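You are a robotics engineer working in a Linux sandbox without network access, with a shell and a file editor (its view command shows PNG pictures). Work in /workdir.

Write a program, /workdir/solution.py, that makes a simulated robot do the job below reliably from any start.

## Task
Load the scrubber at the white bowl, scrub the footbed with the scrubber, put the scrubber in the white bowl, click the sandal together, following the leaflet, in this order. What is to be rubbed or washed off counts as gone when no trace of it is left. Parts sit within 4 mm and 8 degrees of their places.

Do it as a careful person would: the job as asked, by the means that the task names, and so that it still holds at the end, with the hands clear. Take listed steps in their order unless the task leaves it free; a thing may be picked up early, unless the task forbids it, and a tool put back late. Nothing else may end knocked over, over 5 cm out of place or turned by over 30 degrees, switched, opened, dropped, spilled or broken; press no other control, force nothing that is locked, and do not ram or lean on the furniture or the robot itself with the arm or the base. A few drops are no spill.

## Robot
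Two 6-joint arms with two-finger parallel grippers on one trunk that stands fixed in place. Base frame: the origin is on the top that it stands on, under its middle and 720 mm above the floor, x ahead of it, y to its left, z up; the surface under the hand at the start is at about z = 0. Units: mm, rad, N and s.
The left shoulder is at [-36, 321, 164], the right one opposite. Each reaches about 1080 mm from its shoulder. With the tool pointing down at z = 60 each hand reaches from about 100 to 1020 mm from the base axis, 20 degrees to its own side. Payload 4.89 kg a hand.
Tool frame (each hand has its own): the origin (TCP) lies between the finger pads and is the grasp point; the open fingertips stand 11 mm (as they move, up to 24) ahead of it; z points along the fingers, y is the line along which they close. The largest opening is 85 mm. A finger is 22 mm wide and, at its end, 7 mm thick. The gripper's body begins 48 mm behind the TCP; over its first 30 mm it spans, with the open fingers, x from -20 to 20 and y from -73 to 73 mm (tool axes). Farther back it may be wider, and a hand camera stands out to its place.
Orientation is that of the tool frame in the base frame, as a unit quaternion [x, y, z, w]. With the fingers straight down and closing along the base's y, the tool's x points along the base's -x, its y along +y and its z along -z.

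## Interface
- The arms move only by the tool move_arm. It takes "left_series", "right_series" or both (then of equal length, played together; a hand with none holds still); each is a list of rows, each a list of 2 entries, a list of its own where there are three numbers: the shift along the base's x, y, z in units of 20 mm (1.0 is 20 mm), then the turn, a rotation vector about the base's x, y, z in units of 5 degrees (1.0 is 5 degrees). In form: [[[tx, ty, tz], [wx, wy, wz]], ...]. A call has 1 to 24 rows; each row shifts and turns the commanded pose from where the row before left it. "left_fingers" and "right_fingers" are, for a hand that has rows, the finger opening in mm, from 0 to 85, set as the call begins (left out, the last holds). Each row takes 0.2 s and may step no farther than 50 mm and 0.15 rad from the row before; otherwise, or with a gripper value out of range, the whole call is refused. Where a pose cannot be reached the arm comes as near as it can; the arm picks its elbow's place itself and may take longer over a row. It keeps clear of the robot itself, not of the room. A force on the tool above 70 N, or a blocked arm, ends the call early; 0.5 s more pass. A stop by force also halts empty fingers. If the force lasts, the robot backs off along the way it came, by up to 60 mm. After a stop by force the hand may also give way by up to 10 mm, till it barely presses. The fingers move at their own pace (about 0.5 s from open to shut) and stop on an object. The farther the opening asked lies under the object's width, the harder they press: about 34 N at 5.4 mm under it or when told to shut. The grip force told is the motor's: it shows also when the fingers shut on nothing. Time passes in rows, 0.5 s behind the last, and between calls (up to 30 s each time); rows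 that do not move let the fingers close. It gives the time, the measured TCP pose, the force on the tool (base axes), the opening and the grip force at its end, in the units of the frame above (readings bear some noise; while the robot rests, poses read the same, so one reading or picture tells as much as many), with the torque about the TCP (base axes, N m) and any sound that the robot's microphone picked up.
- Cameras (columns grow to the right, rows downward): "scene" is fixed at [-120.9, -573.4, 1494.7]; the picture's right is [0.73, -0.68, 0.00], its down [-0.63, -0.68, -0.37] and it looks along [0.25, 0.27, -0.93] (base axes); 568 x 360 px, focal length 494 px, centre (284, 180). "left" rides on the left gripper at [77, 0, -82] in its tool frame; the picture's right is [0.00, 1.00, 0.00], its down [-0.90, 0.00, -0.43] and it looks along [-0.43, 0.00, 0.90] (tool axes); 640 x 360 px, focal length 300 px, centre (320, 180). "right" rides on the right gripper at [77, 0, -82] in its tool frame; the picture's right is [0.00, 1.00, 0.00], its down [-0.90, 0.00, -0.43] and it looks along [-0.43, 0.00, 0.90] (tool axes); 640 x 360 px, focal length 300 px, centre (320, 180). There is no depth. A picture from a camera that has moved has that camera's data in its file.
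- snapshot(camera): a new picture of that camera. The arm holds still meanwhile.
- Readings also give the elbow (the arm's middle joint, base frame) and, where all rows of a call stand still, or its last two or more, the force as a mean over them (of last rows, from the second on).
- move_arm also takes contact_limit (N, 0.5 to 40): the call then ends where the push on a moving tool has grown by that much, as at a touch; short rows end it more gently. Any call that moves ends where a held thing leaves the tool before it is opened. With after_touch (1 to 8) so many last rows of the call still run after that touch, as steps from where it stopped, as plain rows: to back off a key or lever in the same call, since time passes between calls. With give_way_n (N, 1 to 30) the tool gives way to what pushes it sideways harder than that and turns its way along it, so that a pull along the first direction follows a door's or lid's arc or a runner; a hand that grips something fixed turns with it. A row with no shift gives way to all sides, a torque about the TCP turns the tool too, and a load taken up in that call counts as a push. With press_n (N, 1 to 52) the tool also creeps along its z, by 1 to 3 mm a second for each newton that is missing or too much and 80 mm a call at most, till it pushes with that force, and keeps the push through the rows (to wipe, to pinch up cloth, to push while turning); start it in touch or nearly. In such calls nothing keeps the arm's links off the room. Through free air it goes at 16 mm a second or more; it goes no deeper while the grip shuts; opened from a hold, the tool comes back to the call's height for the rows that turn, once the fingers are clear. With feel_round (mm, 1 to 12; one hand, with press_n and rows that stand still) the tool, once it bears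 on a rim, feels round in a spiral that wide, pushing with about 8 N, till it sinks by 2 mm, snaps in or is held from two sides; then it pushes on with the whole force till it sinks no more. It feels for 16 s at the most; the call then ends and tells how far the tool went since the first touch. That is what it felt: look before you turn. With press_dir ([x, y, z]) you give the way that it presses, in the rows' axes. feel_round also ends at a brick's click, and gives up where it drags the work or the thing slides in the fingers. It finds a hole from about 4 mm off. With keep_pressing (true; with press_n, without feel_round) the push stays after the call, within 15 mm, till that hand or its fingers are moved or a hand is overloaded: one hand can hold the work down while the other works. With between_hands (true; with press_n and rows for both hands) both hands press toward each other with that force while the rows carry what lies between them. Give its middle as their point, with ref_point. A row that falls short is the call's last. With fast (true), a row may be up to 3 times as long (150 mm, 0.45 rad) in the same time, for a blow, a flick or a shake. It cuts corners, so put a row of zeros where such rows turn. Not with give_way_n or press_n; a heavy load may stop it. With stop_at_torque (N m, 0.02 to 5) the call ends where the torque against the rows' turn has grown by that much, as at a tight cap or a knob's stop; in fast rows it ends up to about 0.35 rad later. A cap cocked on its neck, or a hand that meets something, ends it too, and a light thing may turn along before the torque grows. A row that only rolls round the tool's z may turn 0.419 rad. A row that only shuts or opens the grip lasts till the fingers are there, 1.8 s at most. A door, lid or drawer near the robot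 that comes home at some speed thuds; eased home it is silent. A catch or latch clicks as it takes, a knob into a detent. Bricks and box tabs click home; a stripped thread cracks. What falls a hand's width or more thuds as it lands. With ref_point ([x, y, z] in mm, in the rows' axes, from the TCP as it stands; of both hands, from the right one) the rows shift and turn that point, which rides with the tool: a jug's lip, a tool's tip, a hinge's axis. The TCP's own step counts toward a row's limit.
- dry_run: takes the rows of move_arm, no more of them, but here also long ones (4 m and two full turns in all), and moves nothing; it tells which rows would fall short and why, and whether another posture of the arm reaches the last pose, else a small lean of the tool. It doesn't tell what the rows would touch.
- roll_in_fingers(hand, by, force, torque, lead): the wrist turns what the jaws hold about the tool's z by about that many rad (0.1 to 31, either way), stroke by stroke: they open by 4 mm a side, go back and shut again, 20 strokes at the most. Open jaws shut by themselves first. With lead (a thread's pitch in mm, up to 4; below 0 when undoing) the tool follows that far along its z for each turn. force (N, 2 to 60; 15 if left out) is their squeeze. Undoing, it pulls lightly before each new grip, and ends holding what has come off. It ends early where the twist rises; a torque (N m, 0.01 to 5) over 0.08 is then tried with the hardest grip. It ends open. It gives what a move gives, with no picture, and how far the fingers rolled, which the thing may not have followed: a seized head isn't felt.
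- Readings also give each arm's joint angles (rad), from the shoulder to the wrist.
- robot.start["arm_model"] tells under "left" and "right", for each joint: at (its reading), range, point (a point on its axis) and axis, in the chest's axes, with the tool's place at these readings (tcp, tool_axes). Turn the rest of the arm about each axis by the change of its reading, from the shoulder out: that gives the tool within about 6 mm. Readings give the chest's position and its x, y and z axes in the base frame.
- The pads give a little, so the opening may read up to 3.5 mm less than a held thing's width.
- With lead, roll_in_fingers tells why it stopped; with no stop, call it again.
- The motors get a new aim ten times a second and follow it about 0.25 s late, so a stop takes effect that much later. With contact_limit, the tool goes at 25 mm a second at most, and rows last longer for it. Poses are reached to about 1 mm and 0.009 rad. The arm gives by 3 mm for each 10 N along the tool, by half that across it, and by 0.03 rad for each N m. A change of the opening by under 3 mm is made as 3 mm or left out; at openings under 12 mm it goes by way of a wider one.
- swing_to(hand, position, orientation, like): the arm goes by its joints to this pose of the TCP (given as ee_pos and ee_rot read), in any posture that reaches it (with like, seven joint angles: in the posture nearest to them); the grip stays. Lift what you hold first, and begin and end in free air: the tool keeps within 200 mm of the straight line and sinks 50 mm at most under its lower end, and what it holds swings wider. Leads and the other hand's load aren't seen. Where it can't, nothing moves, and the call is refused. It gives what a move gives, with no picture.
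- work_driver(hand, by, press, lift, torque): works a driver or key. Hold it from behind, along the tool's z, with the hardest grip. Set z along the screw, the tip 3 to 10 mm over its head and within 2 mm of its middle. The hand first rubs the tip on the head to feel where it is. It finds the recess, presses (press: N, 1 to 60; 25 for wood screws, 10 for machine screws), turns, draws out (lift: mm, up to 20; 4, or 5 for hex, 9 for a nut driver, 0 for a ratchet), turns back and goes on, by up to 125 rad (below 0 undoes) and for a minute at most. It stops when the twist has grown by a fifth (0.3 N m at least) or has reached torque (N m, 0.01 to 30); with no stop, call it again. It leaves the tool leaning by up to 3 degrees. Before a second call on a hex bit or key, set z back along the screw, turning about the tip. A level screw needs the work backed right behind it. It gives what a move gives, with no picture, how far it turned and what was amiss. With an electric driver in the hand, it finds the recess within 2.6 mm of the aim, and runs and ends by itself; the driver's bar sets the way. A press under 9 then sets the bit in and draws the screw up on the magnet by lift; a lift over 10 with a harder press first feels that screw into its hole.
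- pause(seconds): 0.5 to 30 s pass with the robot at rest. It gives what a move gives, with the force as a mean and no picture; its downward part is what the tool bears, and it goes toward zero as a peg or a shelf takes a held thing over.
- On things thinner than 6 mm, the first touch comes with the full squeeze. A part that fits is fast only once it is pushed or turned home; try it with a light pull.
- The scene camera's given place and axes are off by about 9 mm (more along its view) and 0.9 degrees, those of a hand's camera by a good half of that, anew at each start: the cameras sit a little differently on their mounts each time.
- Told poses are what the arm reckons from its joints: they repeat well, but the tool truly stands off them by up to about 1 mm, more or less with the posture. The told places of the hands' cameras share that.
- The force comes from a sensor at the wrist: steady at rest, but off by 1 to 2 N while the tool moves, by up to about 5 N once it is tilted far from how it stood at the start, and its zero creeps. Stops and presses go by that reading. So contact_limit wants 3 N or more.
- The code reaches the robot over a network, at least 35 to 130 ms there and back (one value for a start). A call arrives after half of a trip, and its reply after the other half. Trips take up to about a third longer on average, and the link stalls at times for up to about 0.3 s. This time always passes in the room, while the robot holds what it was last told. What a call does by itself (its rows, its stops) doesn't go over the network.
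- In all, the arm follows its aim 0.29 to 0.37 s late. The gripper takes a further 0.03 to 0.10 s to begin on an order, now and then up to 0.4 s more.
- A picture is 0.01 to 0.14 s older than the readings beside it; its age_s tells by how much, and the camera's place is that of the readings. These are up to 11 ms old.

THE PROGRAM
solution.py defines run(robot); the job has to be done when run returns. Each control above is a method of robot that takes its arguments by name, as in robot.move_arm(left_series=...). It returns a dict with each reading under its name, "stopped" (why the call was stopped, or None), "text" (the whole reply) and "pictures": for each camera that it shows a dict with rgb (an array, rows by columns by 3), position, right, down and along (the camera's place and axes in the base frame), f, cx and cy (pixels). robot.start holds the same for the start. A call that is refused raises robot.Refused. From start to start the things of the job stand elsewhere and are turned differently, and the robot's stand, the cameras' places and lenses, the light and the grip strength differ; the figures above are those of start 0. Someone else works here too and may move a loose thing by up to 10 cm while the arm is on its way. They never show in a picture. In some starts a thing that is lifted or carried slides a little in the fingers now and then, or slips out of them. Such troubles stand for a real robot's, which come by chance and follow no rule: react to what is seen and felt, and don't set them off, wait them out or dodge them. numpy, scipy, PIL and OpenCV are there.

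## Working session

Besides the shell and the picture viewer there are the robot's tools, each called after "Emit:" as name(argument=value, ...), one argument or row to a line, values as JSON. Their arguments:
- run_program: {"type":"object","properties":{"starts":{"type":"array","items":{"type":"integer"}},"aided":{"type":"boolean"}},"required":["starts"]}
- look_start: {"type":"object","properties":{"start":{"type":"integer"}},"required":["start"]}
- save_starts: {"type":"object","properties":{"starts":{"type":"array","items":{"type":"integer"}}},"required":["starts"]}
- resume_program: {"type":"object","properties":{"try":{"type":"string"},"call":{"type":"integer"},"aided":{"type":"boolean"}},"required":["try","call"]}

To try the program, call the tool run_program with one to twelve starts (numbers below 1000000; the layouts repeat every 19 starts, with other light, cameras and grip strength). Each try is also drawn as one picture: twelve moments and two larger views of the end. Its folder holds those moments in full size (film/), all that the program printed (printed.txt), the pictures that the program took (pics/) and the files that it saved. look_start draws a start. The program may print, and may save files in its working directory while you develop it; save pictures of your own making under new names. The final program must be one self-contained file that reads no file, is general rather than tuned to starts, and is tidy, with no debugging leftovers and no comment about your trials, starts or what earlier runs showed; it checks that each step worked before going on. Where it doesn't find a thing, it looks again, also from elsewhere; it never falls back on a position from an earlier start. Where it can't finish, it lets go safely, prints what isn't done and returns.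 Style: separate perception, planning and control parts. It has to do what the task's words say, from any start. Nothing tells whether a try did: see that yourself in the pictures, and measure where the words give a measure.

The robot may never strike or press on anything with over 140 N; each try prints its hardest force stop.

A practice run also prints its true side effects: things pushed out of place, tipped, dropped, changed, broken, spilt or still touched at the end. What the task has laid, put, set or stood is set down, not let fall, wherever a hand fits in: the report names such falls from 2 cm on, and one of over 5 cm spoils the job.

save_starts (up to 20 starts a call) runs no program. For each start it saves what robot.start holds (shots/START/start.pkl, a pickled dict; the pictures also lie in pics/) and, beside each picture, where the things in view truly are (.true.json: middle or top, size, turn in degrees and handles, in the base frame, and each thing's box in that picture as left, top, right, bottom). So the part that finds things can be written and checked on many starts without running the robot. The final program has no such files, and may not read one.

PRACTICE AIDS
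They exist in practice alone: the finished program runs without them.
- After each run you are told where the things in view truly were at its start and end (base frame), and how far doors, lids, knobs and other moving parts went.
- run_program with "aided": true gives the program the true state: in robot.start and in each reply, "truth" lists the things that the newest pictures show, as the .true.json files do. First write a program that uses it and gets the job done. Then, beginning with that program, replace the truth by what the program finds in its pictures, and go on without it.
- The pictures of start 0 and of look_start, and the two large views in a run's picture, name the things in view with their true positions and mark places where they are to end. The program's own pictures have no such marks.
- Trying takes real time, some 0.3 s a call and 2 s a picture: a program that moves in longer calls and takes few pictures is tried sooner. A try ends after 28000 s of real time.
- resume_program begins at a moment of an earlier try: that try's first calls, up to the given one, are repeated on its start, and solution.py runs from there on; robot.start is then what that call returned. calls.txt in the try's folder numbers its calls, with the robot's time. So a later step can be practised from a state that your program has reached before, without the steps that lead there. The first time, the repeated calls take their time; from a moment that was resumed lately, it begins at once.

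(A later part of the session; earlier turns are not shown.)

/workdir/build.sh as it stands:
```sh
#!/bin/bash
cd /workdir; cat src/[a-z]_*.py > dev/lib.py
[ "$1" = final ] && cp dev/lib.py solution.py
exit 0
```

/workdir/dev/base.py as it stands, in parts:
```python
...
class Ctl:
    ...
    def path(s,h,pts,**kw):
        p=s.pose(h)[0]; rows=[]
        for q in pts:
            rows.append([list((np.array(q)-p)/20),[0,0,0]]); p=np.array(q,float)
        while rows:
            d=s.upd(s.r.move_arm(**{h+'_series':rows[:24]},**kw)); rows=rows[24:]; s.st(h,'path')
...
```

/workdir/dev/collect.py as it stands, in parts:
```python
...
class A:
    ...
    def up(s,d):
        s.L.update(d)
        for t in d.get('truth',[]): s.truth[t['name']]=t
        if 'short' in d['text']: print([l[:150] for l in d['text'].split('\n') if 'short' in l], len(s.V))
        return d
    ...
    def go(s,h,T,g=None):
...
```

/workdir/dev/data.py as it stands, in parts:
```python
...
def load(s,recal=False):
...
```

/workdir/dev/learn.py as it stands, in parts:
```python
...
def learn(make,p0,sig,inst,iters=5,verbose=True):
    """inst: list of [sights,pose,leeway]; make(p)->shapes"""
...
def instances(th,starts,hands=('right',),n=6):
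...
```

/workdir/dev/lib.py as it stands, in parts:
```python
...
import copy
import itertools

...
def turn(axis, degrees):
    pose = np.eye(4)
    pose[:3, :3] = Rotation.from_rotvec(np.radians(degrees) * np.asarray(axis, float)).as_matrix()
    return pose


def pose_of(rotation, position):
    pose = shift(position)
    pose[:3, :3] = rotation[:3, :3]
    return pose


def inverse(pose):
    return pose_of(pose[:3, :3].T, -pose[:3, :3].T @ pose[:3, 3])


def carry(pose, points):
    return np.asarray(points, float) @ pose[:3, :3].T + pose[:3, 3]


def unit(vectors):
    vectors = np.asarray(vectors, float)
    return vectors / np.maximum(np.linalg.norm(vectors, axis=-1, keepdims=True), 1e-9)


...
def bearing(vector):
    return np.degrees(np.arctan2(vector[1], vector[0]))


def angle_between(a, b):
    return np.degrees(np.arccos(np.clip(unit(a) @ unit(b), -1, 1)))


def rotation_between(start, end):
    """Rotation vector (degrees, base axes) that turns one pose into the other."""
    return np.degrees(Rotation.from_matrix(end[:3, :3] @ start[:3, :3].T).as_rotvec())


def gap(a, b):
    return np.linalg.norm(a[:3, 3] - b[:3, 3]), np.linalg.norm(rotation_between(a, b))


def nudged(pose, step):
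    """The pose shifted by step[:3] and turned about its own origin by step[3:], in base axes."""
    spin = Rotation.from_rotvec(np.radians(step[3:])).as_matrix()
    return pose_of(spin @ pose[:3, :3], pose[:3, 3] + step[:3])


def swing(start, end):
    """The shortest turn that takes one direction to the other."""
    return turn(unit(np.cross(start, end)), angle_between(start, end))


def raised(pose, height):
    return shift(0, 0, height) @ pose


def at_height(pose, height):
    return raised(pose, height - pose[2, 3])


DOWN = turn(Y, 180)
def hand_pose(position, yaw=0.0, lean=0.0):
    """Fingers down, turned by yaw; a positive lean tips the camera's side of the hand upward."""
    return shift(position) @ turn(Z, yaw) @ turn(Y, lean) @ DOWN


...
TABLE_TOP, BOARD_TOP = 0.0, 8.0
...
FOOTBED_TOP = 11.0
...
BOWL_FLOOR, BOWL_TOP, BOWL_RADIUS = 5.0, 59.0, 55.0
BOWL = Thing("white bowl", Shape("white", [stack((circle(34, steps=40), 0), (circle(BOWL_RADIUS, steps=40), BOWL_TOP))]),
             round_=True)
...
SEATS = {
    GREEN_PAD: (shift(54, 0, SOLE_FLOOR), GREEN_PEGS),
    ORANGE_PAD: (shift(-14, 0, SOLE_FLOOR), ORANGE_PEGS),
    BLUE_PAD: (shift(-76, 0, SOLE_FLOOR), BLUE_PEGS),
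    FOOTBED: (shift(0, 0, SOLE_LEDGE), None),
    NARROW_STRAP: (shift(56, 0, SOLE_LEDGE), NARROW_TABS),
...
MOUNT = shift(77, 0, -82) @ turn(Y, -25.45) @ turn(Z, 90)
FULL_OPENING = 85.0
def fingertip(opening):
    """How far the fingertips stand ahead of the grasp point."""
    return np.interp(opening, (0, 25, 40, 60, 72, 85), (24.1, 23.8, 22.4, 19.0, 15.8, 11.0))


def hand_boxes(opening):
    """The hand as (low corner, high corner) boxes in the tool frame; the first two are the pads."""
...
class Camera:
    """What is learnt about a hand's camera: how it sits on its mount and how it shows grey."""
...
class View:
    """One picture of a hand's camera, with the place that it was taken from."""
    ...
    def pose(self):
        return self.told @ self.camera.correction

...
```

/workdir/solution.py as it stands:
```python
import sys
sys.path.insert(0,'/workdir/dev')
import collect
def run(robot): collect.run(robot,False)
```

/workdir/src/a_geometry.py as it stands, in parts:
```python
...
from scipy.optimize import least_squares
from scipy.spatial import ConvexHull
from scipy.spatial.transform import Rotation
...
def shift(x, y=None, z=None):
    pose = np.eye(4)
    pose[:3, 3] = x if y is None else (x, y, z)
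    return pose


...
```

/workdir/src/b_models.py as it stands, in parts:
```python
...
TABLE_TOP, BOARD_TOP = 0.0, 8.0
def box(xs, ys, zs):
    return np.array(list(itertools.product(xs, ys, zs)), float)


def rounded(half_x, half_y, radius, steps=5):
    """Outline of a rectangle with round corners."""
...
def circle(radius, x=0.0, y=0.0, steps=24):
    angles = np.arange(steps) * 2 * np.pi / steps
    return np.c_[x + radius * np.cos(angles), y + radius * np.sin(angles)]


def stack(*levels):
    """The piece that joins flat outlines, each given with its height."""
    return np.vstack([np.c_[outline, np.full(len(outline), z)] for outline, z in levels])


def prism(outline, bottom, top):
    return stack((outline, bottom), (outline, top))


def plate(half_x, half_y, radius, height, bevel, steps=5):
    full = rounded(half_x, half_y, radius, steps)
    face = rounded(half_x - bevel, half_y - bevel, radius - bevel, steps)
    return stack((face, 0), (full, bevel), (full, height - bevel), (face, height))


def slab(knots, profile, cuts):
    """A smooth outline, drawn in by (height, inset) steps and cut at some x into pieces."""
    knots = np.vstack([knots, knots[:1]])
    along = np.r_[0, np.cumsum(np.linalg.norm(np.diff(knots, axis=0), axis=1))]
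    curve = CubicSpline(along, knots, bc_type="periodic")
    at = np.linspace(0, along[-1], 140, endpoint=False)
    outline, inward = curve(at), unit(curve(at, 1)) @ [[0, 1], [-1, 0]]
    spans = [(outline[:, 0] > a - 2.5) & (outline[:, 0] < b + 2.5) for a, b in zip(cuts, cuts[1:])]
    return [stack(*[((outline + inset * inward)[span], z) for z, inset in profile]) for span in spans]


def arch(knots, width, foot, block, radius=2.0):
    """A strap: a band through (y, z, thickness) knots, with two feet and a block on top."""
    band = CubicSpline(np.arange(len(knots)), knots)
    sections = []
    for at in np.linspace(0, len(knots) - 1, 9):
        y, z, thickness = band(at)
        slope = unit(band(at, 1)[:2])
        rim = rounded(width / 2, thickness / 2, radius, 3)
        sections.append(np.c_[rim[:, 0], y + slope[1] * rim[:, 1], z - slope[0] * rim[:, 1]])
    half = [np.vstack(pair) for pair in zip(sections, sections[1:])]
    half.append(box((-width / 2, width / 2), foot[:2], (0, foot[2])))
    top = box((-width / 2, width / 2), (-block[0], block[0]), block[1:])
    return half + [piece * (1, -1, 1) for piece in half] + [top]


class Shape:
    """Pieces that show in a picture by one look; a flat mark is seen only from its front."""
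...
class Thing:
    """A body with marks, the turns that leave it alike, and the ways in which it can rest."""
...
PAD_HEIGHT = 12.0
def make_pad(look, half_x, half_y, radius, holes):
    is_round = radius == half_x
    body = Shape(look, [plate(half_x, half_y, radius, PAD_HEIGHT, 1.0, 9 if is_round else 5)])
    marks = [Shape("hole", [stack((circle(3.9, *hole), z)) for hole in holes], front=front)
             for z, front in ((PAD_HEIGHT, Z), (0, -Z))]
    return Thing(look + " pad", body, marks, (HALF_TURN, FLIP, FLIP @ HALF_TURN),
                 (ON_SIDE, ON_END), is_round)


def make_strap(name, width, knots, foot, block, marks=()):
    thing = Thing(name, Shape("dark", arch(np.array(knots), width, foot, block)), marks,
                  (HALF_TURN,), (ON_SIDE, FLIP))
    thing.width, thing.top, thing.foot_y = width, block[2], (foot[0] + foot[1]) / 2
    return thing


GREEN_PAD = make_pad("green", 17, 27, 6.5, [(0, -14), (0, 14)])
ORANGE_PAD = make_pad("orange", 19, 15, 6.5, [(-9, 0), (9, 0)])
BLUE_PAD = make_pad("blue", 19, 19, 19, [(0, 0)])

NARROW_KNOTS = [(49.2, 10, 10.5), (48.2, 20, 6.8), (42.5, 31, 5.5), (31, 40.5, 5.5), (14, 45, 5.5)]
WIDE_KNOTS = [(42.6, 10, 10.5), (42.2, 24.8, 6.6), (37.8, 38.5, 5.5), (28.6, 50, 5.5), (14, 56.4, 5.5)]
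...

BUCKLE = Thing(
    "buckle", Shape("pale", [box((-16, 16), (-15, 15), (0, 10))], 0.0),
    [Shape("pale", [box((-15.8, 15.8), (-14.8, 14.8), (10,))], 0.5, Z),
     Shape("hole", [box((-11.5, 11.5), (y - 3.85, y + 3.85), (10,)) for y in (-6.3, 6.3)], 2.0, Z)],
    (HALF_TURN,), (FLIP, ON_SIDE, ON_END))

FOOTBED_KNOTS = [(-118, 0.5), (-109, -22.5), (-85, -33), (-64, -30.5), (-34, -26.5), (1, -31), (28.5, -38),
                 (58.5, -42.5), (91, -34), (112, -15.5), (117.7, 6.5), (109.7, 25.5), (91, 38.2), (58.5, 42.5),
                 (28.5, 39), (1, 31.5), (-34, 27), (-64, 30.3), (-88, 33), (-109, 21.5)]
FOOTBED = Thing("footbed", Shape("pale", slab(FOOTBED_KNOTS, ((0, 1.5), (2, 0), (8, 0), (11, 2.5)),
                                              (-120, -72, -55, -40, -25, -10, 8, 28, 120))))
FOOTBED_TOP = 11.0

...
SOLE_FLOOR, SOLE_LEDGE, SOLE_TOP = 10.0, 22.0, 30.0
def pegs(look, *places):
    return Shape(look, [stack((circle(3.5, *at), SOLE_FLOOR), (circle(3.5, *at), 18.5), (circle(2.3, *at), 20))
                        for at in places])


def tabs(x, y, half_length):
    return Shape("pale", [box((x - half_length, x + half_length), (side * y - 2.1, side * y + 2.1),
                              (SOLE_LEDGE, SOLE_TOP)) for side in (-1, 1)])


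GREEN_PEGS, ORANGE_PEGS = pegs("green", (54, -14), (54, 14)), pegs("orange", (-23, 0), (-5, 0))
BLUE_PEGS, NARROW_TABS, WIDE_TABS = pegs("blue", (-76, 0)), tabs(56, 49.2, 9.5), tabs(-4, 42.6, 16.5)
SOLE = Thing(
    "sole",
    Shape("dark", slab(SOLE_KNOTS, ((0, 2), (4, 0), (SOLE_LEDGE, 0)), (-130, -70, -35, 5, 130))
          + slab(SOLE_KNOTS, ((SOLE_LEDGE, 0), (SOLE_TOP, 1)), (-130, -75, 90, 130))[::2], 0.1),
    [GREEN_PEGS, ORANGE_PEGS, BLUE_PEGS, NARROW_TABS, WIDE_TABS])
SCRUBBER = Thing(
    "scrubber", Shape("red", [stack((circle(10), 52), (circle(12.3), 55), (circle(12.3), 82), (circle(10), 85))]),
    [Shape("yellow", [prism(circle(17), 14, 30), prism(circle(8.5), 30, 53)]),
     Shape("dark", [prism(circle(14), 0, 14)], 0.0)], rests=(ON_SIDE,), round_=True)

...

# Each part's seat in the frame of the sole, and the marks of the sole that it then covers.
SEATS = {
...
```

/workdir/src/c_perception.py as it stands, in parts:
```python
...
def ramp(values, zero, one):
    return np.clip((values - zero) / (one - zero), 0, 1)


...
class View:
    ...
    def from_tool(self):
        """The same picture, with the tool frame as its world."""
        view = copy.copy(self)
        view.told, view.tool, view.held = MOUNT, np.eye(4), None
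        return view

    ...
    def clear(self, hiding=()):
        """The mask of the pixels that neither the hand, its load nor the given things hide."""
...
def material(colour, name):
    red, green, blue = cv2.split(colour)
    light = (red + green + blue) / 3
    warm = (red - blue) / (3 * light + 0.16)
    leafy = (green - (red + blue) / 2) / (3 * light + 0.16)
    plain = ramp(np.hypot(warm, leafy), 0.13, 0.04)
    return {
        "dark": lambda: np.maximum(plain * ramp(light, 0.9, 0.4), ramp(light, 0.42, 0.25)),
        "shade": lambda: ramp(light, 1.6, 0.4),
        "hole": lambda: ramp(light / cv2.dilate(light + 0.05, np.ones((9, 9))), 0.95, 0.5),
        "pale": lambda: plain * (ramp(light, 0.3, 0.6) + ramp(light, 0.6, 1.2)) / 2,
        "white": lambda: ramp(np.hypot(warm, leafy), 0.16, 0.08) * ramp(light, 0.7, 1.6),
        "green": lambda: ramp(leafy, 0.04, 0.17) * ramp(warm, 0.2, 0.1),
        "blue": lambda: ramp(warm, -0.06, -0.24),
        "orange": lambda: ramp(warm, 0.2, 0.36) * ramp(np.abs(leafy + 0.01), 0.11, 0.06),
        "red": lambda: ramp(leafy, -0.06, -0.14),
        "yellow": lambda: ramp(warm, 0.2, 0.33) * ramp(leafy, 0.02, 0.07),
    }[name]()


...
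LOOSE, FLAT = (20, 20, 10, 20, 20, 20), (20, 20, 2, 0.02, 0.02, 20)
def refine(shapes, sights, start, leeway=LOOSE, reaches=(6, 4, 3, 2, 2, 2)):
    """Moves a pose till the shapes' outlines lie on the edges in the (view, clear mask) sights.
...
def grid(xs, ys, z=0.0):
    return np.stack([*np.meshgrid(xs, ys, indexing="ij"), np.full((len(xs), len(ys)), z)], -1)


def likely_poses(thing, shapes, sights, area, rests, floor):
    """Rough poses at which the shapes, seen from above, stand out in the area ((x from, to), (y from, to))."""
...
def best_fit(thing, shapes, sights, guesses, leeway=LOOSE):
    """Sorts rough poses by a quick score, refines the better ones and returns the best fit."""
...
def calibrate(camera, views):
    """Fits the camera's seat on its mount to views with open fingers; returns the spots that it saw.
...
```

```bash
cd /workdir; python - <<'E'
s=open('src/b_models.py').read()
s=s.replace('def arch(knots, width, foot, block, radius=2.0):','def arch(knots, width, foot, block):')
s=s.replace('''        rim = rounded(width / 2, thickness / 2, radius, 3)
''','''        rim = box((-width / 2, width / 2), (-thickness / 2, thickness / 2), (0,))
''')
a=s.index('NARROW_KNOTS = '); b=s.index('BUCKLE = Thing')
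s=s[:a]+'''NARROW_KNOTS = [(49.4, 10, 10.5), (48.7, 19, 6.9), (42.9, 31.4, 5.1), (32.2, 40.1, 5.4), (14, 44.7, 5.3)]
WIDE_KNOTS = [(42.4, 10.1, 10.8), (41.7, 25, 6.3), (37.3, 38.6, 5.1), (29.2, 49.4, 5.2), (14, 56.9, 5.4)]
STUD = Shape("pale", [box((-3.9, 3.9), (-3.9, 3.9), (68,))], 3.0, Z)
NARROW_STRAP = make_strap("narrow strap", 27.7, NARROW_KNOTS, (44.1, 53.8, 10), (15.1, 42, 48.7))
WIDE_STRAP = make_strap("wide strap", 41.6, WIDE_KNOTS, (37.4, 47.3, 10.5), (15.3, 54.1, 61.9), [STUD])

'''+s[b:]
a=s.index('def tabs('); b=s.index('GREEN_PEGS, OR')
s=s[:a]+'''def tabs(x, y, half_length, half_width=2.1):
    return Shape("pale", [box((x - half_length, x + half_length), (side * y - half_width, side * y + half_width),
                              (SOLE_TOP,)) for side in (-1, 1)], front=Z)


'''+s[b:]
open('src/b_models.py','w').write(s)
s=open('dev/learn.py').read()
s+='''    if w=='rest':
        for th,p0 in ((GREEN_PAD,(17,27,6.5,14,3.9)),(ORANGE_PAD,(19,15,6.5,9,3.9)),(BLUE_PAD,(19,19,19,0,3.9))):
            def mk(p):
                hs=[(0,p[3]),(0,-p[3])] if th is GREEN_PAD else [(p[3],0),(-p[3],0)] if th is ORANGE_PAD else [(0,0)]
                a,b,r=(p[0],)*3 if th is BLUE_PAD else p[:3]
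                return [Shape(th.body.look,[plate(a,b,r,p[6],p[5],9 if th is BLUE_PAD else 5)]),Shape('hole',[stack((circle(p[4],*h),p[6])) for h in hs],1,Z)]
            learn(mk,np.r_[p0,1,12],[1,1,2,1,1,1,.1],instances(th,range(10)),4)
        mk=lambda p:[Shape('pale',[box((-p[0],p[0]),(-p[1],p[1]),(10,))],1,Z),Shape('hole',[box((-p[2],p[2]),(y-p[3],y+p[3]),(10,)) for y in(-p[4],p[4])],1,Z)]
        learn(mk,[15.8,14.8,11.5,3.85,6.3],[1]*5,instances(BUCKLE,range(10)),4)
        mk=lambda p:[Shape('red',[stack((circle(p[0]-p[1]),p[2]),(circle(p[0]),p[2]+3),(circle(p[0]),82),(circle(p[0]-p[1]),85))]),Shape('yellow',[prism(circle(p[3]),p[4],p[5]),prism(circle(p[6]),30,53)])]
        learn(mk,[12.3,2.3,52,17,14,30,8.5],[1,1,3,1,3,3,1],instances(SCRUBBER,range(10),('left',),3),4)
    if w=='sole':
        def mk(p):
            pg=lambda look,*pl:Shape(look,[stack((circle(p[11],*at),p[12]),(circle(p[11],*at),18.5),(circle(2.3,*at),20)) for at in pl])
            return [pg('green',(p[0],-p[1]),(p[0],p[1])),pg('orange',(p[2],0),(p[2]+18,0)),pg('blue',(p[3],0)),tabs(p[4],p[5],p[6],p[7]),tabs(p[8],p[9],p[10],p[7])]
        learn(mk,[54,14,-23,-76,56,49.2,9.5,2.1,-4,42.6,16.5,3.5,10],[1,1,.05,1,1,1,1,1,1,1,1,1,3],instances(SOLE,range(10),('right',),2)+instances(SOLE,range(10),('left',),3),4)
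        kn=np.array(FOOTBED_KNOTS,float); nr=unit(np.roll(kn,-1,0)-np.roll(kn,1,0))@[[0,-1],[1,0]]
        mk=lambda p:[Shape('pale',slab(kn+p[:20,None]*nr,((0,p[20]),(2,0),(8,0),(11,p[21])),(-125,-72,-55,-40,-25,-10,8,28,125)))]
        p=learn(mk,np.r_[np.zeros(20),1.5,2.5],[1]*22,instances(FOOTBED,range(0,10,2),('right','left'),8),3); print((kn+p[:20,None]*nr).round(1).tolist())
'''
open('dev/learn.py','w').write(s)
E
./build.sh; cd dev; export OMP_NUM_THREADS=1; (python learn.py rest > /tmp/a.txt & python learn.py sole > /tmp/b.txt; wait); grep -v '^0 med' /tmp/a.txt /tmp/b.txt -h
```

```text
3 med 0.162 sup 0.97 [16.9, 26.85, 7.14, 13.97, 3.64, 0.1, 11.99]
 z [8.4, 8.5, 8.4, 8.6, 8.7, 0.6, 8.1, 8.3, 8.9, 8.4]
3 med 0.158 sup 0.95 [18.91, 14.96, 7.17, 8.98, 3.65, 0.08, 11.99]
 z [7.8, 8.3, 7.4, 8.9, 9.0, 8.1, 8.7, 8.4, 9.0, 8.9]
3 med 0.177 sup 0.96 [18.78, 19.0, 19.0, 0.0, 3.69, 0.04, 12.0]
 z [8.5, 8.0, 8.1, 8.7, 8.9, 7.2, 5.9, 8.6, 9.0, 5.6]
3 med 0.307 sup 0.93 [14.99, 14.13, 11.44, 3.84, 6.21]
 z [7.7, 7.7, 8.0, 8.0, 8.2, 7.7, 7.9, 7.6, 8.1, 7.9]
3 med 0.178 sup 0.79 [12.28, 2.21, 50.81, 16.53, 15.41, 24.59, 8.48]
 z [0.4, 0.4, 0.6, -0.5, -0.0, 0.1, 0.6, -0.4, -0.1, 0.3]
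3 med 0.189 sup 0.9 [53.9, 13.9, -23.0, -75.82, 55.91, 48.99, 9.38, 1.95, -4.06, 42.48, 16.4, 2.75, 10.09]
 z [-0.9, -0.0, -0.3, -0.3, -0.2, 0.1, -0.3, -0.8, -0.0, -0.3, -0.8, -0.3, -0.8, -0.5, -0.5, -0.4, 0.5, -0.6, -0.8, -0.0]
2 med 0.399 sup 0.88 [-0.28, -1.19, -0.74, -0.72, -0.64, -0.73, -0.66, -0.84, -0.18, -0.99, -0.81, 0.58, -0.58, -0.74, -0.9, -0.72, -1.07, -0.56, -1.14, -0.4, 2.67, 2.29]
 z [17.0, 16.7, 17.8, 17.5, 16.9]
[[-117.7, 0.5], [-108.2, -21.7], [-84.9, -32.3], [-64.1, -29.8], [-34.0, -25.9], [1.1, -30.3], [28.6, -37.4], [58.4, -41.7], [90.9, -33.8], [111.2, -15.0], [116.9, 6.5], [110.1, 25.9], [90.8, 37.6], [58.5, 41.8], [28.7, 38.1], [1.1, 30.8], [-34.0, 25.9], [-64.1, 29.7], [-87.8, 31.9], [-108.7, 21.2]]
```

```bash
cd /workdir; python - <<'E'
s=open('src/b_models.py').read()
a=s.index('def plate('); b=s.index('def slab(')
s=s[:a]+s[b:]
s=s.replace("plate(half_x, half_y, radius, PAD_HEIGHT, 1.0, 9 if is_round else 5)","prism(circle(radius, steps=32) if is_round else rounded(half_x, half_y, radius), 0, PAD_HEIGHT)")
s=s.replace("circle(3.9, *hole)","circle(3.65, *hole)").replace('"green", 17, 27, 6.5','"green", 16.9, 26.85, 7.1').replace('"orange", 19, 15, 6.5','"orange", 18.9, 14.95, 7.1').replace('"blue", 19, 19, 19,','"blue", 18.8, 18.8, 18.8,')
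s=s.replace("box((-15.8, 15.8), (-14.8, 14.8), (10,))","box((-15.1, 15.1), (-14.2, 14.2), (10,))").replace("for y in (-6.3, 6.3)","for y in (-6.2, 6.2)")
s=s.replace("""[stack((circle(10), 52), (circle(12.3), 55), (circle(12.3), 82), (circle(10), 85))]""","""[stack((circle(10), 51), (circle(12.3), 54), (circle(12.3), 82), (circle(10), 85))]""").replace("prism(circle(17), 14, 30), prism(circle(8.5), 30, 53)","prism(circle(16.6), 15, 25), prism(circle(8.5), 25, 53)").replace("prism(circle(14), 0, 14)","prism(circle(14), 0, 15)")
s=s.replace("(circle(3.5, *at), SOLE_FLOOR), (circle(3.5, *at), 18.5)","(circle(2.8, *at), SOLE_FLOOR), (circle(2.8, *at), 18.5)").replace("half_width=2.1","half_width=1.95").replace("tabs(56, 49.2, 9.5), tabs(-4, 42.6, 16.5)","tabs(56, 49.0, 9.4), tabs(-4, 42.5, 16.4)")
a=s.index('FOOTBED_KNOTS = '); b=s.index('FOOTBED_TOP')
s=s[:a]+'''FOOTBED_KNOTS = [(-117.5, 0.5), (-108.2, -21.7), (-84.9, -32.3), (-64.1, -29.8), (-34, -25.9), (1.1, -30.3),
                 (28.6, -37.4), (58.4, -41.7), (90.9, -33.8), (111.2, -15), (117.2, 6.5), (110.1, 25.9),
                 (90.8, 37.6), (58.5, 41.8), (28.7, 38.1), (1.1, 30.8), (-34, 25.9), (-64.1, 29.7),
                 (-87.8, 31.9), (-108.7, 21.2)]
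FOOTBED = Thing("footbed", Shape("pale", slab(FOOTBED_KNOTS, ((0, 2.5), (2.5, 0), (9, 0), (11.5, 2.2)),
                                              (-120, -72, -55, -40, -25, -10, 8, 28, 120))))
'''+s[b:]
open('src/b_models.py','w').write(s)
E
./build.sh
cat > solution.py <<'E'
import sys
sys.path.insert(0,'/workdir/dev')
from lib import *
import collect
def run(robot):
    a=collect.A(robot)
    a.go('left',hand_pose((330,280,420)))
    a.go('right',hand_pose((300,-100,200),20)); cam=Camera()
    def rd():
        v=View(cam,robot.snapshot(camera='right')['pictures']['right'],85); return a.pose('right'),v.tool
    e0,c0=rd(); cmd=np.zeros(3)
    f=lambda T,T0:np.r_[T[:3,3]-T0[:3,3],rotation_between(T0,T)]
    Z0=[[0,0,0],[0,0,0]]
    for d,n,kw in [((0,0,0),1,{}),((0,0,0),3,{}),((.5,0,0),1,{}),((.5,0,0),1,{}),((-.5,0,0),1,{}),((0,.3,0),1,{}),((0,0,0),2,{}),((0,30,0),3,{}),((0,-30,0),3,{}),((0,0,-10),2,{}),((0,0,-10),5,dict(contact_limit=4)),((0,0,-10),5,dict(contact_limit=4)),((0,0,-2),2,dict(contact_limit=4)),((0,0,0),3,dict(press_n=5)),((0,0,0),3,dict(press_n=5)),((0,0,20),3,{}),((0,0,-20),3,{})]:
        cmd+=d
        a.up(robot.move_arm(right_series=[[list(np.array(d)/20/n),[0,0,0]]]*n,**kw)); e,c=rd()
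        print(d,list(kw),'ee',(f(e,e0)-np.r_[cmd,0,0,0]).round(2).tolist(),'cam',(f(c,c0)-np.r_[cmd,0,0,0]).round(2).tolist())
E
```

```text
(no output)
```

Emit:
run_program(
  starts=[15],
  aided=true,
)

```text
start 15: the program ran to its end; ended at 30 s after 37 calls; force stops 0; side effects: none; picture: runs/013_start15/film.png
truly, at the start (base frame, mm): scrubber middle [254.0, 110.0, 43.0], turned -78.0 degrees; white bowl middle [342.0, 269.0, 30.0], turned -129.0 degrees; footbed middle [270.0, -350.0, 22.0], turned -95.0 degrees; bowl top [342.0, 269.0, 5.0], turned -129.0 degrees; black sandal sole middle [231.0, -78.0, 15.0], turned -164.0 degrees; blue heel pad middle [423.0, -490.0, 14.0], turned -141.0 degrees; orange arch pad middle [350.0, -452.0, 14.0], turned -95.0 degrees; green ball pad middle [420.0, -397.0, 14.0], turned -95.0 degrees; wide strap middle [403.0, -240.0, 42.0], turned -95.0 degrees; narrow strap middle [392.0, -330.0, 22.0], turned 75.0 degrees; silver buckle middle [351.0, -393.0, 13.0], turned -134.0 degrees; white wipe middle [475.0, -91.0, 30.0], its own corners [[470.0, -13.0, 26.0], [408.0, -155.0, 2.0], [522.0, -179.0, 0.0], [494.0, -19.0, 24.0]], 58% lying open; green screw cap middle [620.0, -610.0, 165.0], turned -90.0 degrees; yellow tape roll middle [480.0, -48.0, 15.0], turned -50.0 degrees; sandal leaflet middle [590.0, -390.0, 120.0], turned -90.0 degrees; yellow hand brush middle [520.0, 62.0, 12.0], turned -73.0 degrees
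truly, at the end (base frame, mm): scrubber middle [254.0, 110.0, 43.0], turned -78.0 degrees; white bowl middle [342.0, 269.0, 30.0], turned -129.0 degrees; footbed middle [270.0, -350.0, 22.0], turned -95.0 degrees; bowl top [342.0, 269.0, 5.0], turned -129.0 degrees; black sandal sole middle [231.0, -78.0, 15.0], turned -164.0 degrees; blue heel pad middle [423.0, -490.0, 14.0], turned -141.0 degrees; orange arch pad middle [350.0, -452.0, 14.0], turned -95.0 degrees; green ball pad middle [420.0, -397.0, 14.0], turned -95.0 degrees; wide strap middle [403.0, -240.0, 42.0], turned -95.0 degrees; narrow strap middle [392.0, -330.0, 22.0], turned 75.0 degrees; silver buckle middle [351.0, -393.0, 13.0], turned -134.0 degrees; white wipe middle [475.0, -91.0, 30.0], its own corners [[470.0, -13.0, 26.0], [408.0, -155.0, 2.0], [522.0, -179.0, 0.0], [494.0, -19.0, 24.0]], 58% lying open; yellow tape roll middle [480.0, -48.0, 15.0], turned -50.0 degrees; pale blue toothbrush middle [415.0, 91.0, 7.0], turned 95.0 degrees; sandal board middle [338.0, -355.0, 11.0], turned -95.0 degrees; yellow hand brush middle [520.0, 62.0, 12.0], turned -73.0 degrees
(0, 0, 0) [] ee [0.2, -0.2, 0.0, 0.43, 0.19, -0.11] cam [0.2, -0.02, -0.1, 0.2, 0.07, -0.01]
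(0, 0, 0) [] ee [0.2, -0.2, 0.0, 0.43, 0.19, -0.11] cam [0.2, -0.03, -0.1, 0.19, 0.07, -0.01]
(0.5, 0, 0) [] ee [-0.3, -0.2, 0.0, 0.43, 0.19, -0.11] cam [-0.3, -0.02, -0.1, 0.2, 0.07, -0.0]
(0.5, 0, 0) [] ee [0.5, 0.0, -0.1, 0.43, 0.19, -0.11] cam [0.49, 0.17, -0.01, 0.19, 0.08, 0.0]
(-0.5, 0, 0) [] ee [1.0, 0.0, -0.1, 0.43, 0.19, -0.11] cam [0.89, -0.12, -0.11, 0.19, 0.08, 0.0]
(0, 0.3, 0) [] ee [0.3, 0.0, -0.1, 0.43, 0.19, -0.11] cam [0.42, 0.2, 0.22, 0.22, 0.06, -0.01]
(0, 0, 0) [] ee [0.5, 0.0, -0.2, 0.43, 0.19, -0.11] cam [0.51, 0.2, 0.22, 0.22, 0.07, -0.01]
(0, 30, 0) [] ee [0.5, 0.5, -0.5, 0.3, 0.29, -0.11] cam [0.5, 0.54, -0.31, 0.16, 0.07, 0.0]
(0, -30, 0) [] ee [0.3, -0.3, -0.7, 0.54, 0.21, -0.11] cam [0.41, 0.03, -0.47, 0.24, 0.07, -0.01]
(0, 0, -10) [] ee [0.2, -0.2, 0.0, 0.41, 0.31, -0.11] cam [0.0, 0.01, 0.21, 0.21, 0.07, 0.0]
(0, 0, -10) ['contact_limit'] ee [0.1, -0.1, -0.5, 0.41, 0.31, -0.11] cam [0.38, 0.09, -0.21, 0.2, 0.08, 0.0]
(0, 0, -10) ['contact_limit'] ee [0.2, -0.2, -0.5, 0.43, 0.19, -0.11] cam [0.21, 0.01, -0.37, 0.22, 0.06, -0.0]
(0, 0, -2) ['contact_limit'] ee [0.2, 0.0, -0.3, 0.43, 0.19, -0.11] cam [0.5, 0.18, -0.2, 0.2, 0.07, -0.0]
(0, 0, 0) ['press_n'] ee [0.2, -0.3, -3.9, 0.41, 0.31, -0.11] cam [0.38, -0.12, -3.71, 0.2, 0.08, -0.0]
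(0, 0, 0) ['press_n'] ee [0.2, 0.0, -9.1, 0.41, 0.31, -0.11] cam [0.4, -0.1, -8.8, 0.21, 0.07, -0.0]
(0, 0, 20) [] ee [0.3, -0.1, -9.0, 0.43, 0.19, -0.11] cam [0.2, -0.12, -8.79, 0.21, 0.07, -0.01]
(0, 0, -20) [] ee [0.6, -0.2, -8.8, 0.41, 0.31, -0.11] cam [0.38, 0.05, -8.52, 0.19, 0.09, -0.01]
```

```bash
cd /workdir; python - <<'E'
import pickle
d=pickle.load(open('shots/0/start.pkl','rb')); print([k for k in d]); m=d['arm_model']; print({k:(v if k not in('left','right') else '...') for k,v in m.items()}); print(str(m['left'])[:900])
E
cat >> src/b_models.py <<'E'
E
python - <<'E'
s=open('/workdir/src/b_models.py').read()
s=s.replace('''# Each part's seat''','''CUP = Thing("cup", Shape("cream", [stack((circle(33, steps=32), 0), (circle(38, steps=32), 95))]), round_=True)

# The board, in the frame of the footbed that lies between its pins.
BOARD_IN_FOOTBED = shift(-1, 68, 0)
BOARD_HALF = np.array([145.0, 120.0])
BOARD = Thing("board", Shape("wood", [box(*np.outer(BOARD_HALF, (-1, 1)), (0, BOARD_TOP))] + [
    prism(circle(3, x + 1, y - 68, 8), BOARD_TOP, 21)
    for x, y in ((-76, 37), (-76, -36), (69, 46), (69, -45), (122, 8), (-121, 2))]))

# Each part's seat''')
open('/workdir/src/b_models.py','w').write(s)
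s=open('/workdir/src/c_perception.py').read()
s=s.replace('''        "green": lambda''','''        "cream": lambda: ramp(warm, 0.008, 0.028) * ramp(warm, 0.11, 0.08) * ramp(np.abs(leafy), 0.05, 0.03),
        "green": lambda''')
s+='''

# --- What stands in the way -----------------------------------------------------------


def standing_clutter(spots):
    """Points on what stands up from the table: clusters of spots, and a leaning sheet among them."""
    spots = spots[(spots[:, 2] > 35) & (spots[:, 2] < 300)]
    if len(spots) < 3:
        return np.zeros((0, 3))
    chance, sheet = np.random.default_rng(0), np.zeros((0, 3))
    for a, b, c in spots[chance.integers(len(spots), size=(600, 3))]:
        normal = unit(np.cross(b - a, c - a))
        on_it = spots[np.abs((spots - a) @ normal) < 2.5]
        if 0.2 < abs(normal[2]) < 0.75 and len(on_it) > len(sheet):
            sheet = on_it
    crowded = spots[np.array([len(near) for near in KDTree(spots).query_ball_point(spots, 8.0)]) >= 4]
    if len(sheet) < 20:
        return crowded
    middle = sheet.mean(axis=0)
    normal = np.linalg.svd(sheet - middle, full_matrices=False)[2][2]
    across = unit(np.cross(Z, normal))
    upward = np.cross(normal, across)
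    low, high = np.percentile((sheet - middle) @ across, (2, 98))
    face = grid(np.arange(low - 50, high + 50, 8.0), np.arange(-300, 300, 8.0)).reshape(-1, 3)
    face = middle + face[:, :1] * across + face[:, 1:2] * upward
    return np.vstack([crowded, face[(face[:, 2] > 0) & (face[:, 2] < 250)]])
'''
open('/workdir/src/c_perception.py','w').write(s)
s=open('/workdir/src/a_geometry.py').read()
s=s.replace("import ConvexHull","import ConvexHull, KDTree")
open('/workdir/src/a_geometry.py','w').write(s)
E
./build.sh; cd dev; cat > t9.py <<'E'
from data import *
for s in range(10):
    W,tr,cams=load(s); S=[(w,w.clear()) for w in W if w.tag=='survey' and w.hand=='right']
    g=likely_poses(CUP,[CUP.body],S,((200,470),(-720,-200)),CUP.rests,0)
    f=best_fit(CUP,[CUP.body],S,g,FLAT); t=tr.get('cream brush cup')
    P=standing_clutter(np.vstack([c.pts for c in cams.values()])); L=tr['sandal leaflet']['centre']
    b=P[(P[:,2]<8)]; odd=P[(P[:,0]<480)]
    print(s,round(f.support,2),f.seen,f.pose[:3,3].round(),t and t['centre'],'| leaf',L[1]-180,L[1]+180,b.min(0).round(),b.max(0).round(),len(odd),np.unique((odd/40).round()*40,axis=0).astype(int).tolist()[:6])
E
python t9.py
```

```text
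['stopped', 'text', 'clock', 'left_ee_pos', 'left_ee_rot', 'left_contact_force', 'left_moment', 'left_grip_width', 'left_gripper_force', 'left_joint angles', 'left_elbow', 'right_ee_pos', 'right_ee_rot', 'right_contact_force', 'right_moment', 'right_grip_width', 'right_gripper_force', 'right_joint angles', 'right_elbow', 'chest position', 'chest axes', 'pictures', 'arm_model']
{'left': '...', 'right': '...'}
{'at': [0.76725, 0.20263, 0.0, 1.25559, 1.45787, 1.57027, 0.7676], 'range': [[-2.96706, 2.96706], [-1.65806, 1.95477], [0.0, 0.0], [0.03491, 2.86234], [-1.15192, 4.76475], [-2.96706, 2.96706], [-3.05433, 3.05433]], 'point': [[60.0, 420.0, 0.0], [-35.8, 320.7, 0.0], [-35.8, 320.7, 0.0], [116.7, 355.6, 416.3], [397.1, 85.2, 460.4], [309.0, -6.2, 460.4], [380.9, -75.6, 360.4]], 'axis': [[0.0, 0.0, -1.0], [0.6941, 0.7199, 0.0], [0.0, 0.0, 0.0], [0.6941, 0.7199, 0.0], [-0.6941, -0.7199, 0.0], [0.7199, -0.6941, -0.0003], [0.0006, 0.0001, 1.0]], 'slides': [False, False, False, False, False, False, False], 'tcp': [380.8, -75.6, 218.3], 'tool_axes': [[-1.0, -0.0005, 0.0006], [-0.0005, 1.0, -0.0001], [-0.0006, -0.0001, -1.0]]}
0 0.74 270 [ 310. -570.    4.] [310.0, -570.0, 48.0] | leaf -570.0 -210.0 [ 499. -489.    3.] [ 499. -185.    3.] 4 [[480, -120, 40]]
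1 0.73 212 [ 309. -622.    2.] [310.0, -620.0, 48.0] | leaf -620.0 -260.0 [ 498. -520.    3.] [ 498. -224.    3.] 0 []
2 0.72 268 [ 311. -570.    5.] [310.0, -570.0, 48.0] | leaf -570.0 -210.0 [ 500. -518.    6.] [ 501. -190.    6.] 8 [[400, -400, 120], [440, -40, 40]]
3 0.71 268 [ 311. -570.    6.] [310.0, -570.0, 48.0] | leaf -570.0 -210.0 [ 500. -509.    4.] [ 500. -189.    4.] 23 [[400, -240, 80], [440, -120, 40], [440, -40, 40], [480, -120, 40], [480, -80, 40]]
4 0.75 270 [ 311. -570.    5.] [310.0, -570.0, 48.0] | leaf -570.0 -210.0 [ 500. -509.    5.] [ 500. -189.    5.] 0 []
5 0.7 264 [ 311. -570.    4.] [310.0, -570.0, 48.0] | leaf -570.0 -210.0 [ 502. -505.    7.] [ 502. -193.    7.] 1 [[480, -120, 40]]
6 0.75 266 [ 309. -570.    5.] [310.0, -570.0, 48.0] | leaf -570.0 -210.0 [ 499. -519.    4.] [ 499. -199.    4.] 0 []
7 0.77 261 [ 309. -570.    3.] [310.0, -570.0, 48.0] | leaf -570.0 -210.0 [ 497. -504.    2.] [ 498. -192.    2.] 4 [[440, -40, 40]]
8 0.76 262 [ 309. -570.    5.] [310.0, -570.0, 48.0] | leaf -570.0 -210.0 [ 496. -517.    1.] [ 497. -189.    1.] 4 [[400, -240, 80]]
9 0.73 267 [ 311. -571.    3.] [310.0, -570.0, 48.0] | leaf -570.0 -210.0 [ 500. -510.    4.] [ 500. -190.    4.] 0 []
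```

```bash
cd /workdir; sed -i 's/np.arange(low - 50, high + 50, 8.0)/np.arange(low - 110, high + 110, 8.0)/' src/c_perception.py
cat >> src/c_perception.py <<'E'


# --- The things and their places ------------------------------------------------------

WORK_AREA = ((150, 520), (-680, 400))
RESTING = (4, 4, 0.7, 1, 1, 3)
IN_HAND = (5, 1, 3, 2, 8, 2)


def upright(thing, pose):
    """Of the poses that look alike, the one with the top most nearly up."""
    return max((pose @ spin for spin in thing.alike), key=lambda alike: round(alike[2, 2], 2))


def tilt_of(pose):
    return angle_between(pose[:3, 2], Z)


class Scene:
    """Where the things are believed to be, kept up to date from pictures."""

    def __init__(self):
        self.poses, self.mounted, self.clutter = {}, [], np.zeros((0, 3))

    def shapes(self, thing):
        covered = [SEATS[part][1] for part in self.mounted]
        return [thing.body] + [mark for mark in thing.marks if mark not in covered]

    def sights(self, thing, views, others=()):
        """The views with masks that leave out what covers the thing, and the other things named."""
        if thing is SOLE:
            others = [part for part in self.mounted if part in (NARROW_STRAP, WIDE_STRAP)]
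        hiding = [(other, self.poses[other]) for other in others if other in self.poses and other is not thing]
        return [(view, view.clear(hiding)) for view in views]

    def place(self, thing, pose):
        if thing is SOLE:
            for part in self.mounted:
                self.poses[part] = pose @ inverse(self.poses[SOLE]) @ self.poses[part]
        self.poses[thing] = upright(thing, pose)

    def find(self, thing, views, area=WORK_AREA):
        """Searches the area for the thing, first standing as usual and then in its other rests."""
        shapes, is_large = self.shapes(thing), thing in (SOLE, BOWL, CUP)
        others = (SOLE, NARROW_STRAP, WIDE_STRAP) if thing in (NARROW_STRAP, WIDE_STRAP) else ()
        sights, unmasked = self.sights(thing, views, others), self.sights(thing, views)
        floor = TABLE_TOP if is_large or thing is SCRUBBER else 2 * BOARD_TOP if thing is FOOTBED else BOARD_TOP - 2
        fits = []
        for rest in thing.rests:
            guesses = likely_poses(thing, shapes, sights, area, [rest], floor)
            fits.append(best_fit(thing, shapes, unmasked, guesses, FLAT if is_large else LOOSE))
            if is_clear(fits[-1], 0.7):
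                break
        best = max(fits, key=lambda fit: fit.support * (fit.seen > 30))
        if is_clear(best, 0.52):
            self.place(thing, best.pose)
        return is_clear(best, 0.52)

    def follow(self, thing, views, leeway=RESTING):
        """Corrects the thing's pose from new views; fails if it is no longer about there."""
        fit = refine(self.shapes(thing), self.sights(thing, views), self.poses[thing], leeway)
        if is_clear(fit, 0.55):
            self.place(thing, fit.pose)
        return is_clear(fit, 0.55)

    def obstacles(self, *without):
        return np.vstack([self.clutter] + [carry(pose, thing.skin) for thing, pose in self.poses.items()
                                           if thing not in without])


def is_clear(fit, support):
    return fit.support >= support and fit.seen >= 25


def fit_in_hand(thing, views, guess):
    """The pose of a held thing in the tool frame; a wider search follows if it has slid."""
    sights = [(own, own.clear()) for own in (view.from_tool() for view in views)]
    shapes = [thing.body] + thing.marks
    fit = refine(shapes, sights, guess, IN_HAND)
    if fit.support < 0.6:
        grasp = shift(0, 0, 15)
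        for x, z, swivel in itertools.product((-7, 0, 7), (0, 7), (-12, 0, 12)):
            slid = shift(x, 0, z) @ grasp @ turn(Y, swivel) @ inverse(grasp) @ guess
            other = refine(shapes, sights, slid, IN_HAND, (8, 6, 4, 3, 2, 2))
            fit = other if other.support > fit.support + 0.08 and other.seen > 0.6 * fit.seen else fit
    return fit
E
cat > src/d_planning.py <<'E'


# ======================================================================================
# Planning
# ======================================================================================

WRIST_BACK, WRIST_LINK, WRIST_ASIDE, ARM_LENGTH, WRIST_RADIUS = 242.0, 100.0, 127.0, 808.0, 62.0
ROW_SHIFT, ROW_TURN = 42.0, 8.0
BOX_MARGINS = np.array([0, 0, 0.5, 0.5, 2, 2, 4, 4, 4, 4, 6, 5, 5])
NO_WAY = np.inf


class Reach:
    """The geometry of one arm: which tool poses suit it, and smooth ways between them."""

    def __init__(self, base, sign):
        self.base, self.sign = np.asarray(base, float), sign

    def wrist(self, position, direction):
        """The wrist's centre, the normal of the arm's plane and the axis of the last but one joint."""
        centre = position - WRIST_BACK * direction
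        out = centre - self.base
        aside = np.degrees(np.arcsin(min(1.0, WRIST_ASIDE / np.hypot(out[0], out[1]))))
        normal = turn(Z, bearing(out) + self.sign * aside)[:3, 1]
        return centre, normal, unit(np.cross(direction, normal))

    def joints(self, pose):
        centre, normal, axis = self.wrist(pose[:3, 3], pose[:3, 2])
        bend = centre - WRIST_LINK * axis
        return np.array([centre, bend, bend + self.sign * WRIST_ASIDE * normal])

    def roll(self, pose):
        """The angle of the last joint: zero with the camera toward the arm's base."""
        axis = self.wrist(pose[:3, 3], pose[:3, 2])[2]
        return np.degrees(np.arctan2(pose[:3, 1] @ axis, -pose[:3, 0] @ axis))

    def pose(self, position, direction, roll):
        axis = self.wrist(position, direction)[2]
        return pose_of(np.c_[-axis, np.cross(axis, direction), direction], position) @ turn(Z, roll)

    def strain(self, pose):
        """A cost for the arm's posture at this pose."""
        centre, normal, _ = self.wrist(pose[:3, 3], pose[:3, 2])
        roll, out = abs(self.roll(pose)), np.linalg.norm((pose[:3, 3] - self.base)[:2])
        if (roll > 168 or abs(normal @ pose[:3, 2]) > 0.93 or np.linalg.norm((centre - self.base)[:2]) < 150
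                or np.linalg.norm(self.joints(pose)[2] - self.base) > ARM_LENGTH):
            return NO_WAY
        return roll / 200 + max(0, roll - 140) / 15 + tilt_of(pose @ DOWN) / 30 + max(0, 265 - out) / 30

    def between(self, start, end):
        """Poses that swing round the arm's base from one pose to the other, without the first."""
        def spread(pose):
            out = pose[:3, 3] - self.base
            lean = rotation_between(np.eye(4), swing(-Z, pose[:3, 2]))
            return np.r_[np.hypot(out[0], out[1]), bearing(out), out[2], self.roll(pose), lean]

        def poses(count):
            return [self.pose(self.base + turn(Z, around)[:3, :3] @ (out, 0, up),
                              -nudged(np.eye(4), np.r_[0, 0, 0, lean])[:3, 2], roll)
                    for out, around, up, roll, *lean in np.linspace(spread(start), spread(end), count + 1)]

        rough = poses(12)
        far, turned = 12 * np.max([gap(a, b) for a, b in zip(rough, rough[1:])], axis=0)
        return poses(int(max(far / ROW_SHIFT, turned / ROW_TURN)) + 1)[1:]


def straight(start, end, step=ROW_SHIFT):
    far, turned = gap(start, end)
    count = int(max(far / step, turned / ROW_TURN)) + 1
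    whole = np.r_[end[:3, 3] - start[:3, 3], rotation_between(start, end)]
    return [nudged(start, whole * k / count) for k in range(1, count + 1)]


def lowest(pose, opening, load=None):
    """The height of the lowest point of the hand and of the points of its load."""
    boxes = hand_boxes(opening)
    heights = np.minimum(boxes[:, 0] * pose[2, :3], boxes[:, 1] * pose[2, :3]).sum(axis=1) + pose[2, 3]
    return min((heights - BOX_MARGINS).min(), NO_WAY if load is None else carry(pose, load)[:, 2].min())


def clearance(reach, pose, opening, obstacles):
    """How far the hand and the wrist stay from the table and the points, up to 25 mm."""
    local = carry(inverse(pose), obstacles)
    near = local[(np.abs(local[:, :2]) < (130, 110)).all(axis=1) & (local[:, 2] < 50)][:, None]
    boxes, joints = hand_boxes(opening), reach.joints(pose)
    to_hand = np.maximum(boxes[:, 0] - near, near - boxes[:, 1]).max(axis=2) - BOX_MARGINS
    high = obstacles[obstacles[:, 2] > joints[:, 2].min() - WRIST_RADIUS - 25]
    to_wrist = np.linalg.norm(high[:, None] - joints, axis=2) - WRIST_RADIUS
    return min(to_hand.min(initial=25), to_wrist.min(initial=25), lowest(pose, opening),
               joints[:, 2].min() - WRIST_RADIUS - 20)


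def route(reach, start, end, opening, obstacles, load=None):
    """The lowest clear way up, across and down from one pose to another."""
    tall = obstacles[obstacles[:, 2] > 45]
    tree = KDTree(tall)

    def is_free(pose):
        return (lowest(pose, opening, load) > 62 and clearance(reach, pose, opening, tall) > 10
                and (load is None or tree.query(carry(pose, load), distance_upper_bound=15)[0].min() > 14))

    for height in np.arange(min(start[2, 3], end[2, 3]), 520, 15.0).tolist() + [520.0]:
        first, last = (at_height(pose, max(height, pose[2, 3])) for pose in (start, end))
        across = reach.between(first, last)
        if all(is_free(pose) for pose in [first] + across):
            break
    way = straight(start, first) + across + straight(last, end)
    return [pose for before, pose in zip([start] + way, way) if max(gap(before, pose)) > 0.01] or [end]


def viewpoint(target, distance, yaw, slant):
    """The tool pose whose camera looks at the target, slanted from straight down toward the fingers."""
    hand = hand_pose((0, 0, 0), yaw, 25.45 - slant)
    camera = hand @ MOUNT
    return pose_of(hand, np.asarray(target) - distance * camera[:3, 2] - camera[:3, 3])


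def viewpoints(reach, target, distance, obstacles):
    """Clear poses that look at the target from different sides."""
    facing = bearing(target - reach.base)
    for turned, slant in ((0, 20), (75, 20), (-75, 20), (0, 0), (125, 15), (-125, 15), (50, 40), (-50, 40)):
        pose = viewpoint(target, distance, facing + turned, slant)
        if reach.strain(pose) < NO_WAY and clearance(reach, pose, FULL_OPENING, obstacles) > 12:
            yield pose


# --- Grips ----------------------------------------------------------------------------

Grip = collections.namedtuple("Grip", "tool width slack cost")
Transfer = collections.namedtuple("Transfer", "cost grip pose approach goal")
APPROACH = 70.0


def grips(frame, width, leans, cost=0.0, rise=9.0):
    """Grips whose fingertips meet at the frame's origin and close along its y, with wide or narrow jaws."""
    return [Grip(frame @ hand_pose((0, 0, rise * abs(np.sin(np.radians(lean)))), yaw, lean)
                 @ shift(0, 0, -fingertip(width)), width, min(slack, FULL_OPENING - width),
                 cost + abs(lean) / 20 + (slack < 10))
            for lean in leans for yaw in (0, 180) for slack in (16, 8)]


def leg_grips(strap, y, z, slope, thickness):
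    """Grips on a leg of a lying strap that can also stand it on its feet."""
    found = []
    for spin, side, depth, lean in itertools.product(strap.alike, (1, -1), (14, 10), (58, 48)):
        frame = spin @ shift(side * (strap.width / 2 - depth), y, z) @ turn(X, slope) @ turn(Y, side * lean)
        found += grips(frame, thickness, (0,), (depth < 14) + (lean < 58))
    return found


def across_x(z):
    return shift(0, 0, z) @ turn(Z, 90)


SLIGHT, STEEP = (0, 10, -10, 20, -20), (0, 20, -20, 45, -45)

# Grips that can bring a thing to its goal, and further ones that can only lay it ready for those.
FINAL_GRIPS = {
    GREEN_PAD: grips(across_x(2.5), 34, SLIGHT),
    ORANGE_PAD: grips(across_x(2.5), 38, SLIGHT),
    BLUE_PAD: grips(across_x(2.5), 38, SLIGHT),
    FOOTBED: grips(shift(-34, 0, 2.8), 52, (0, 15, -15, 25, -25, 35, -35)),
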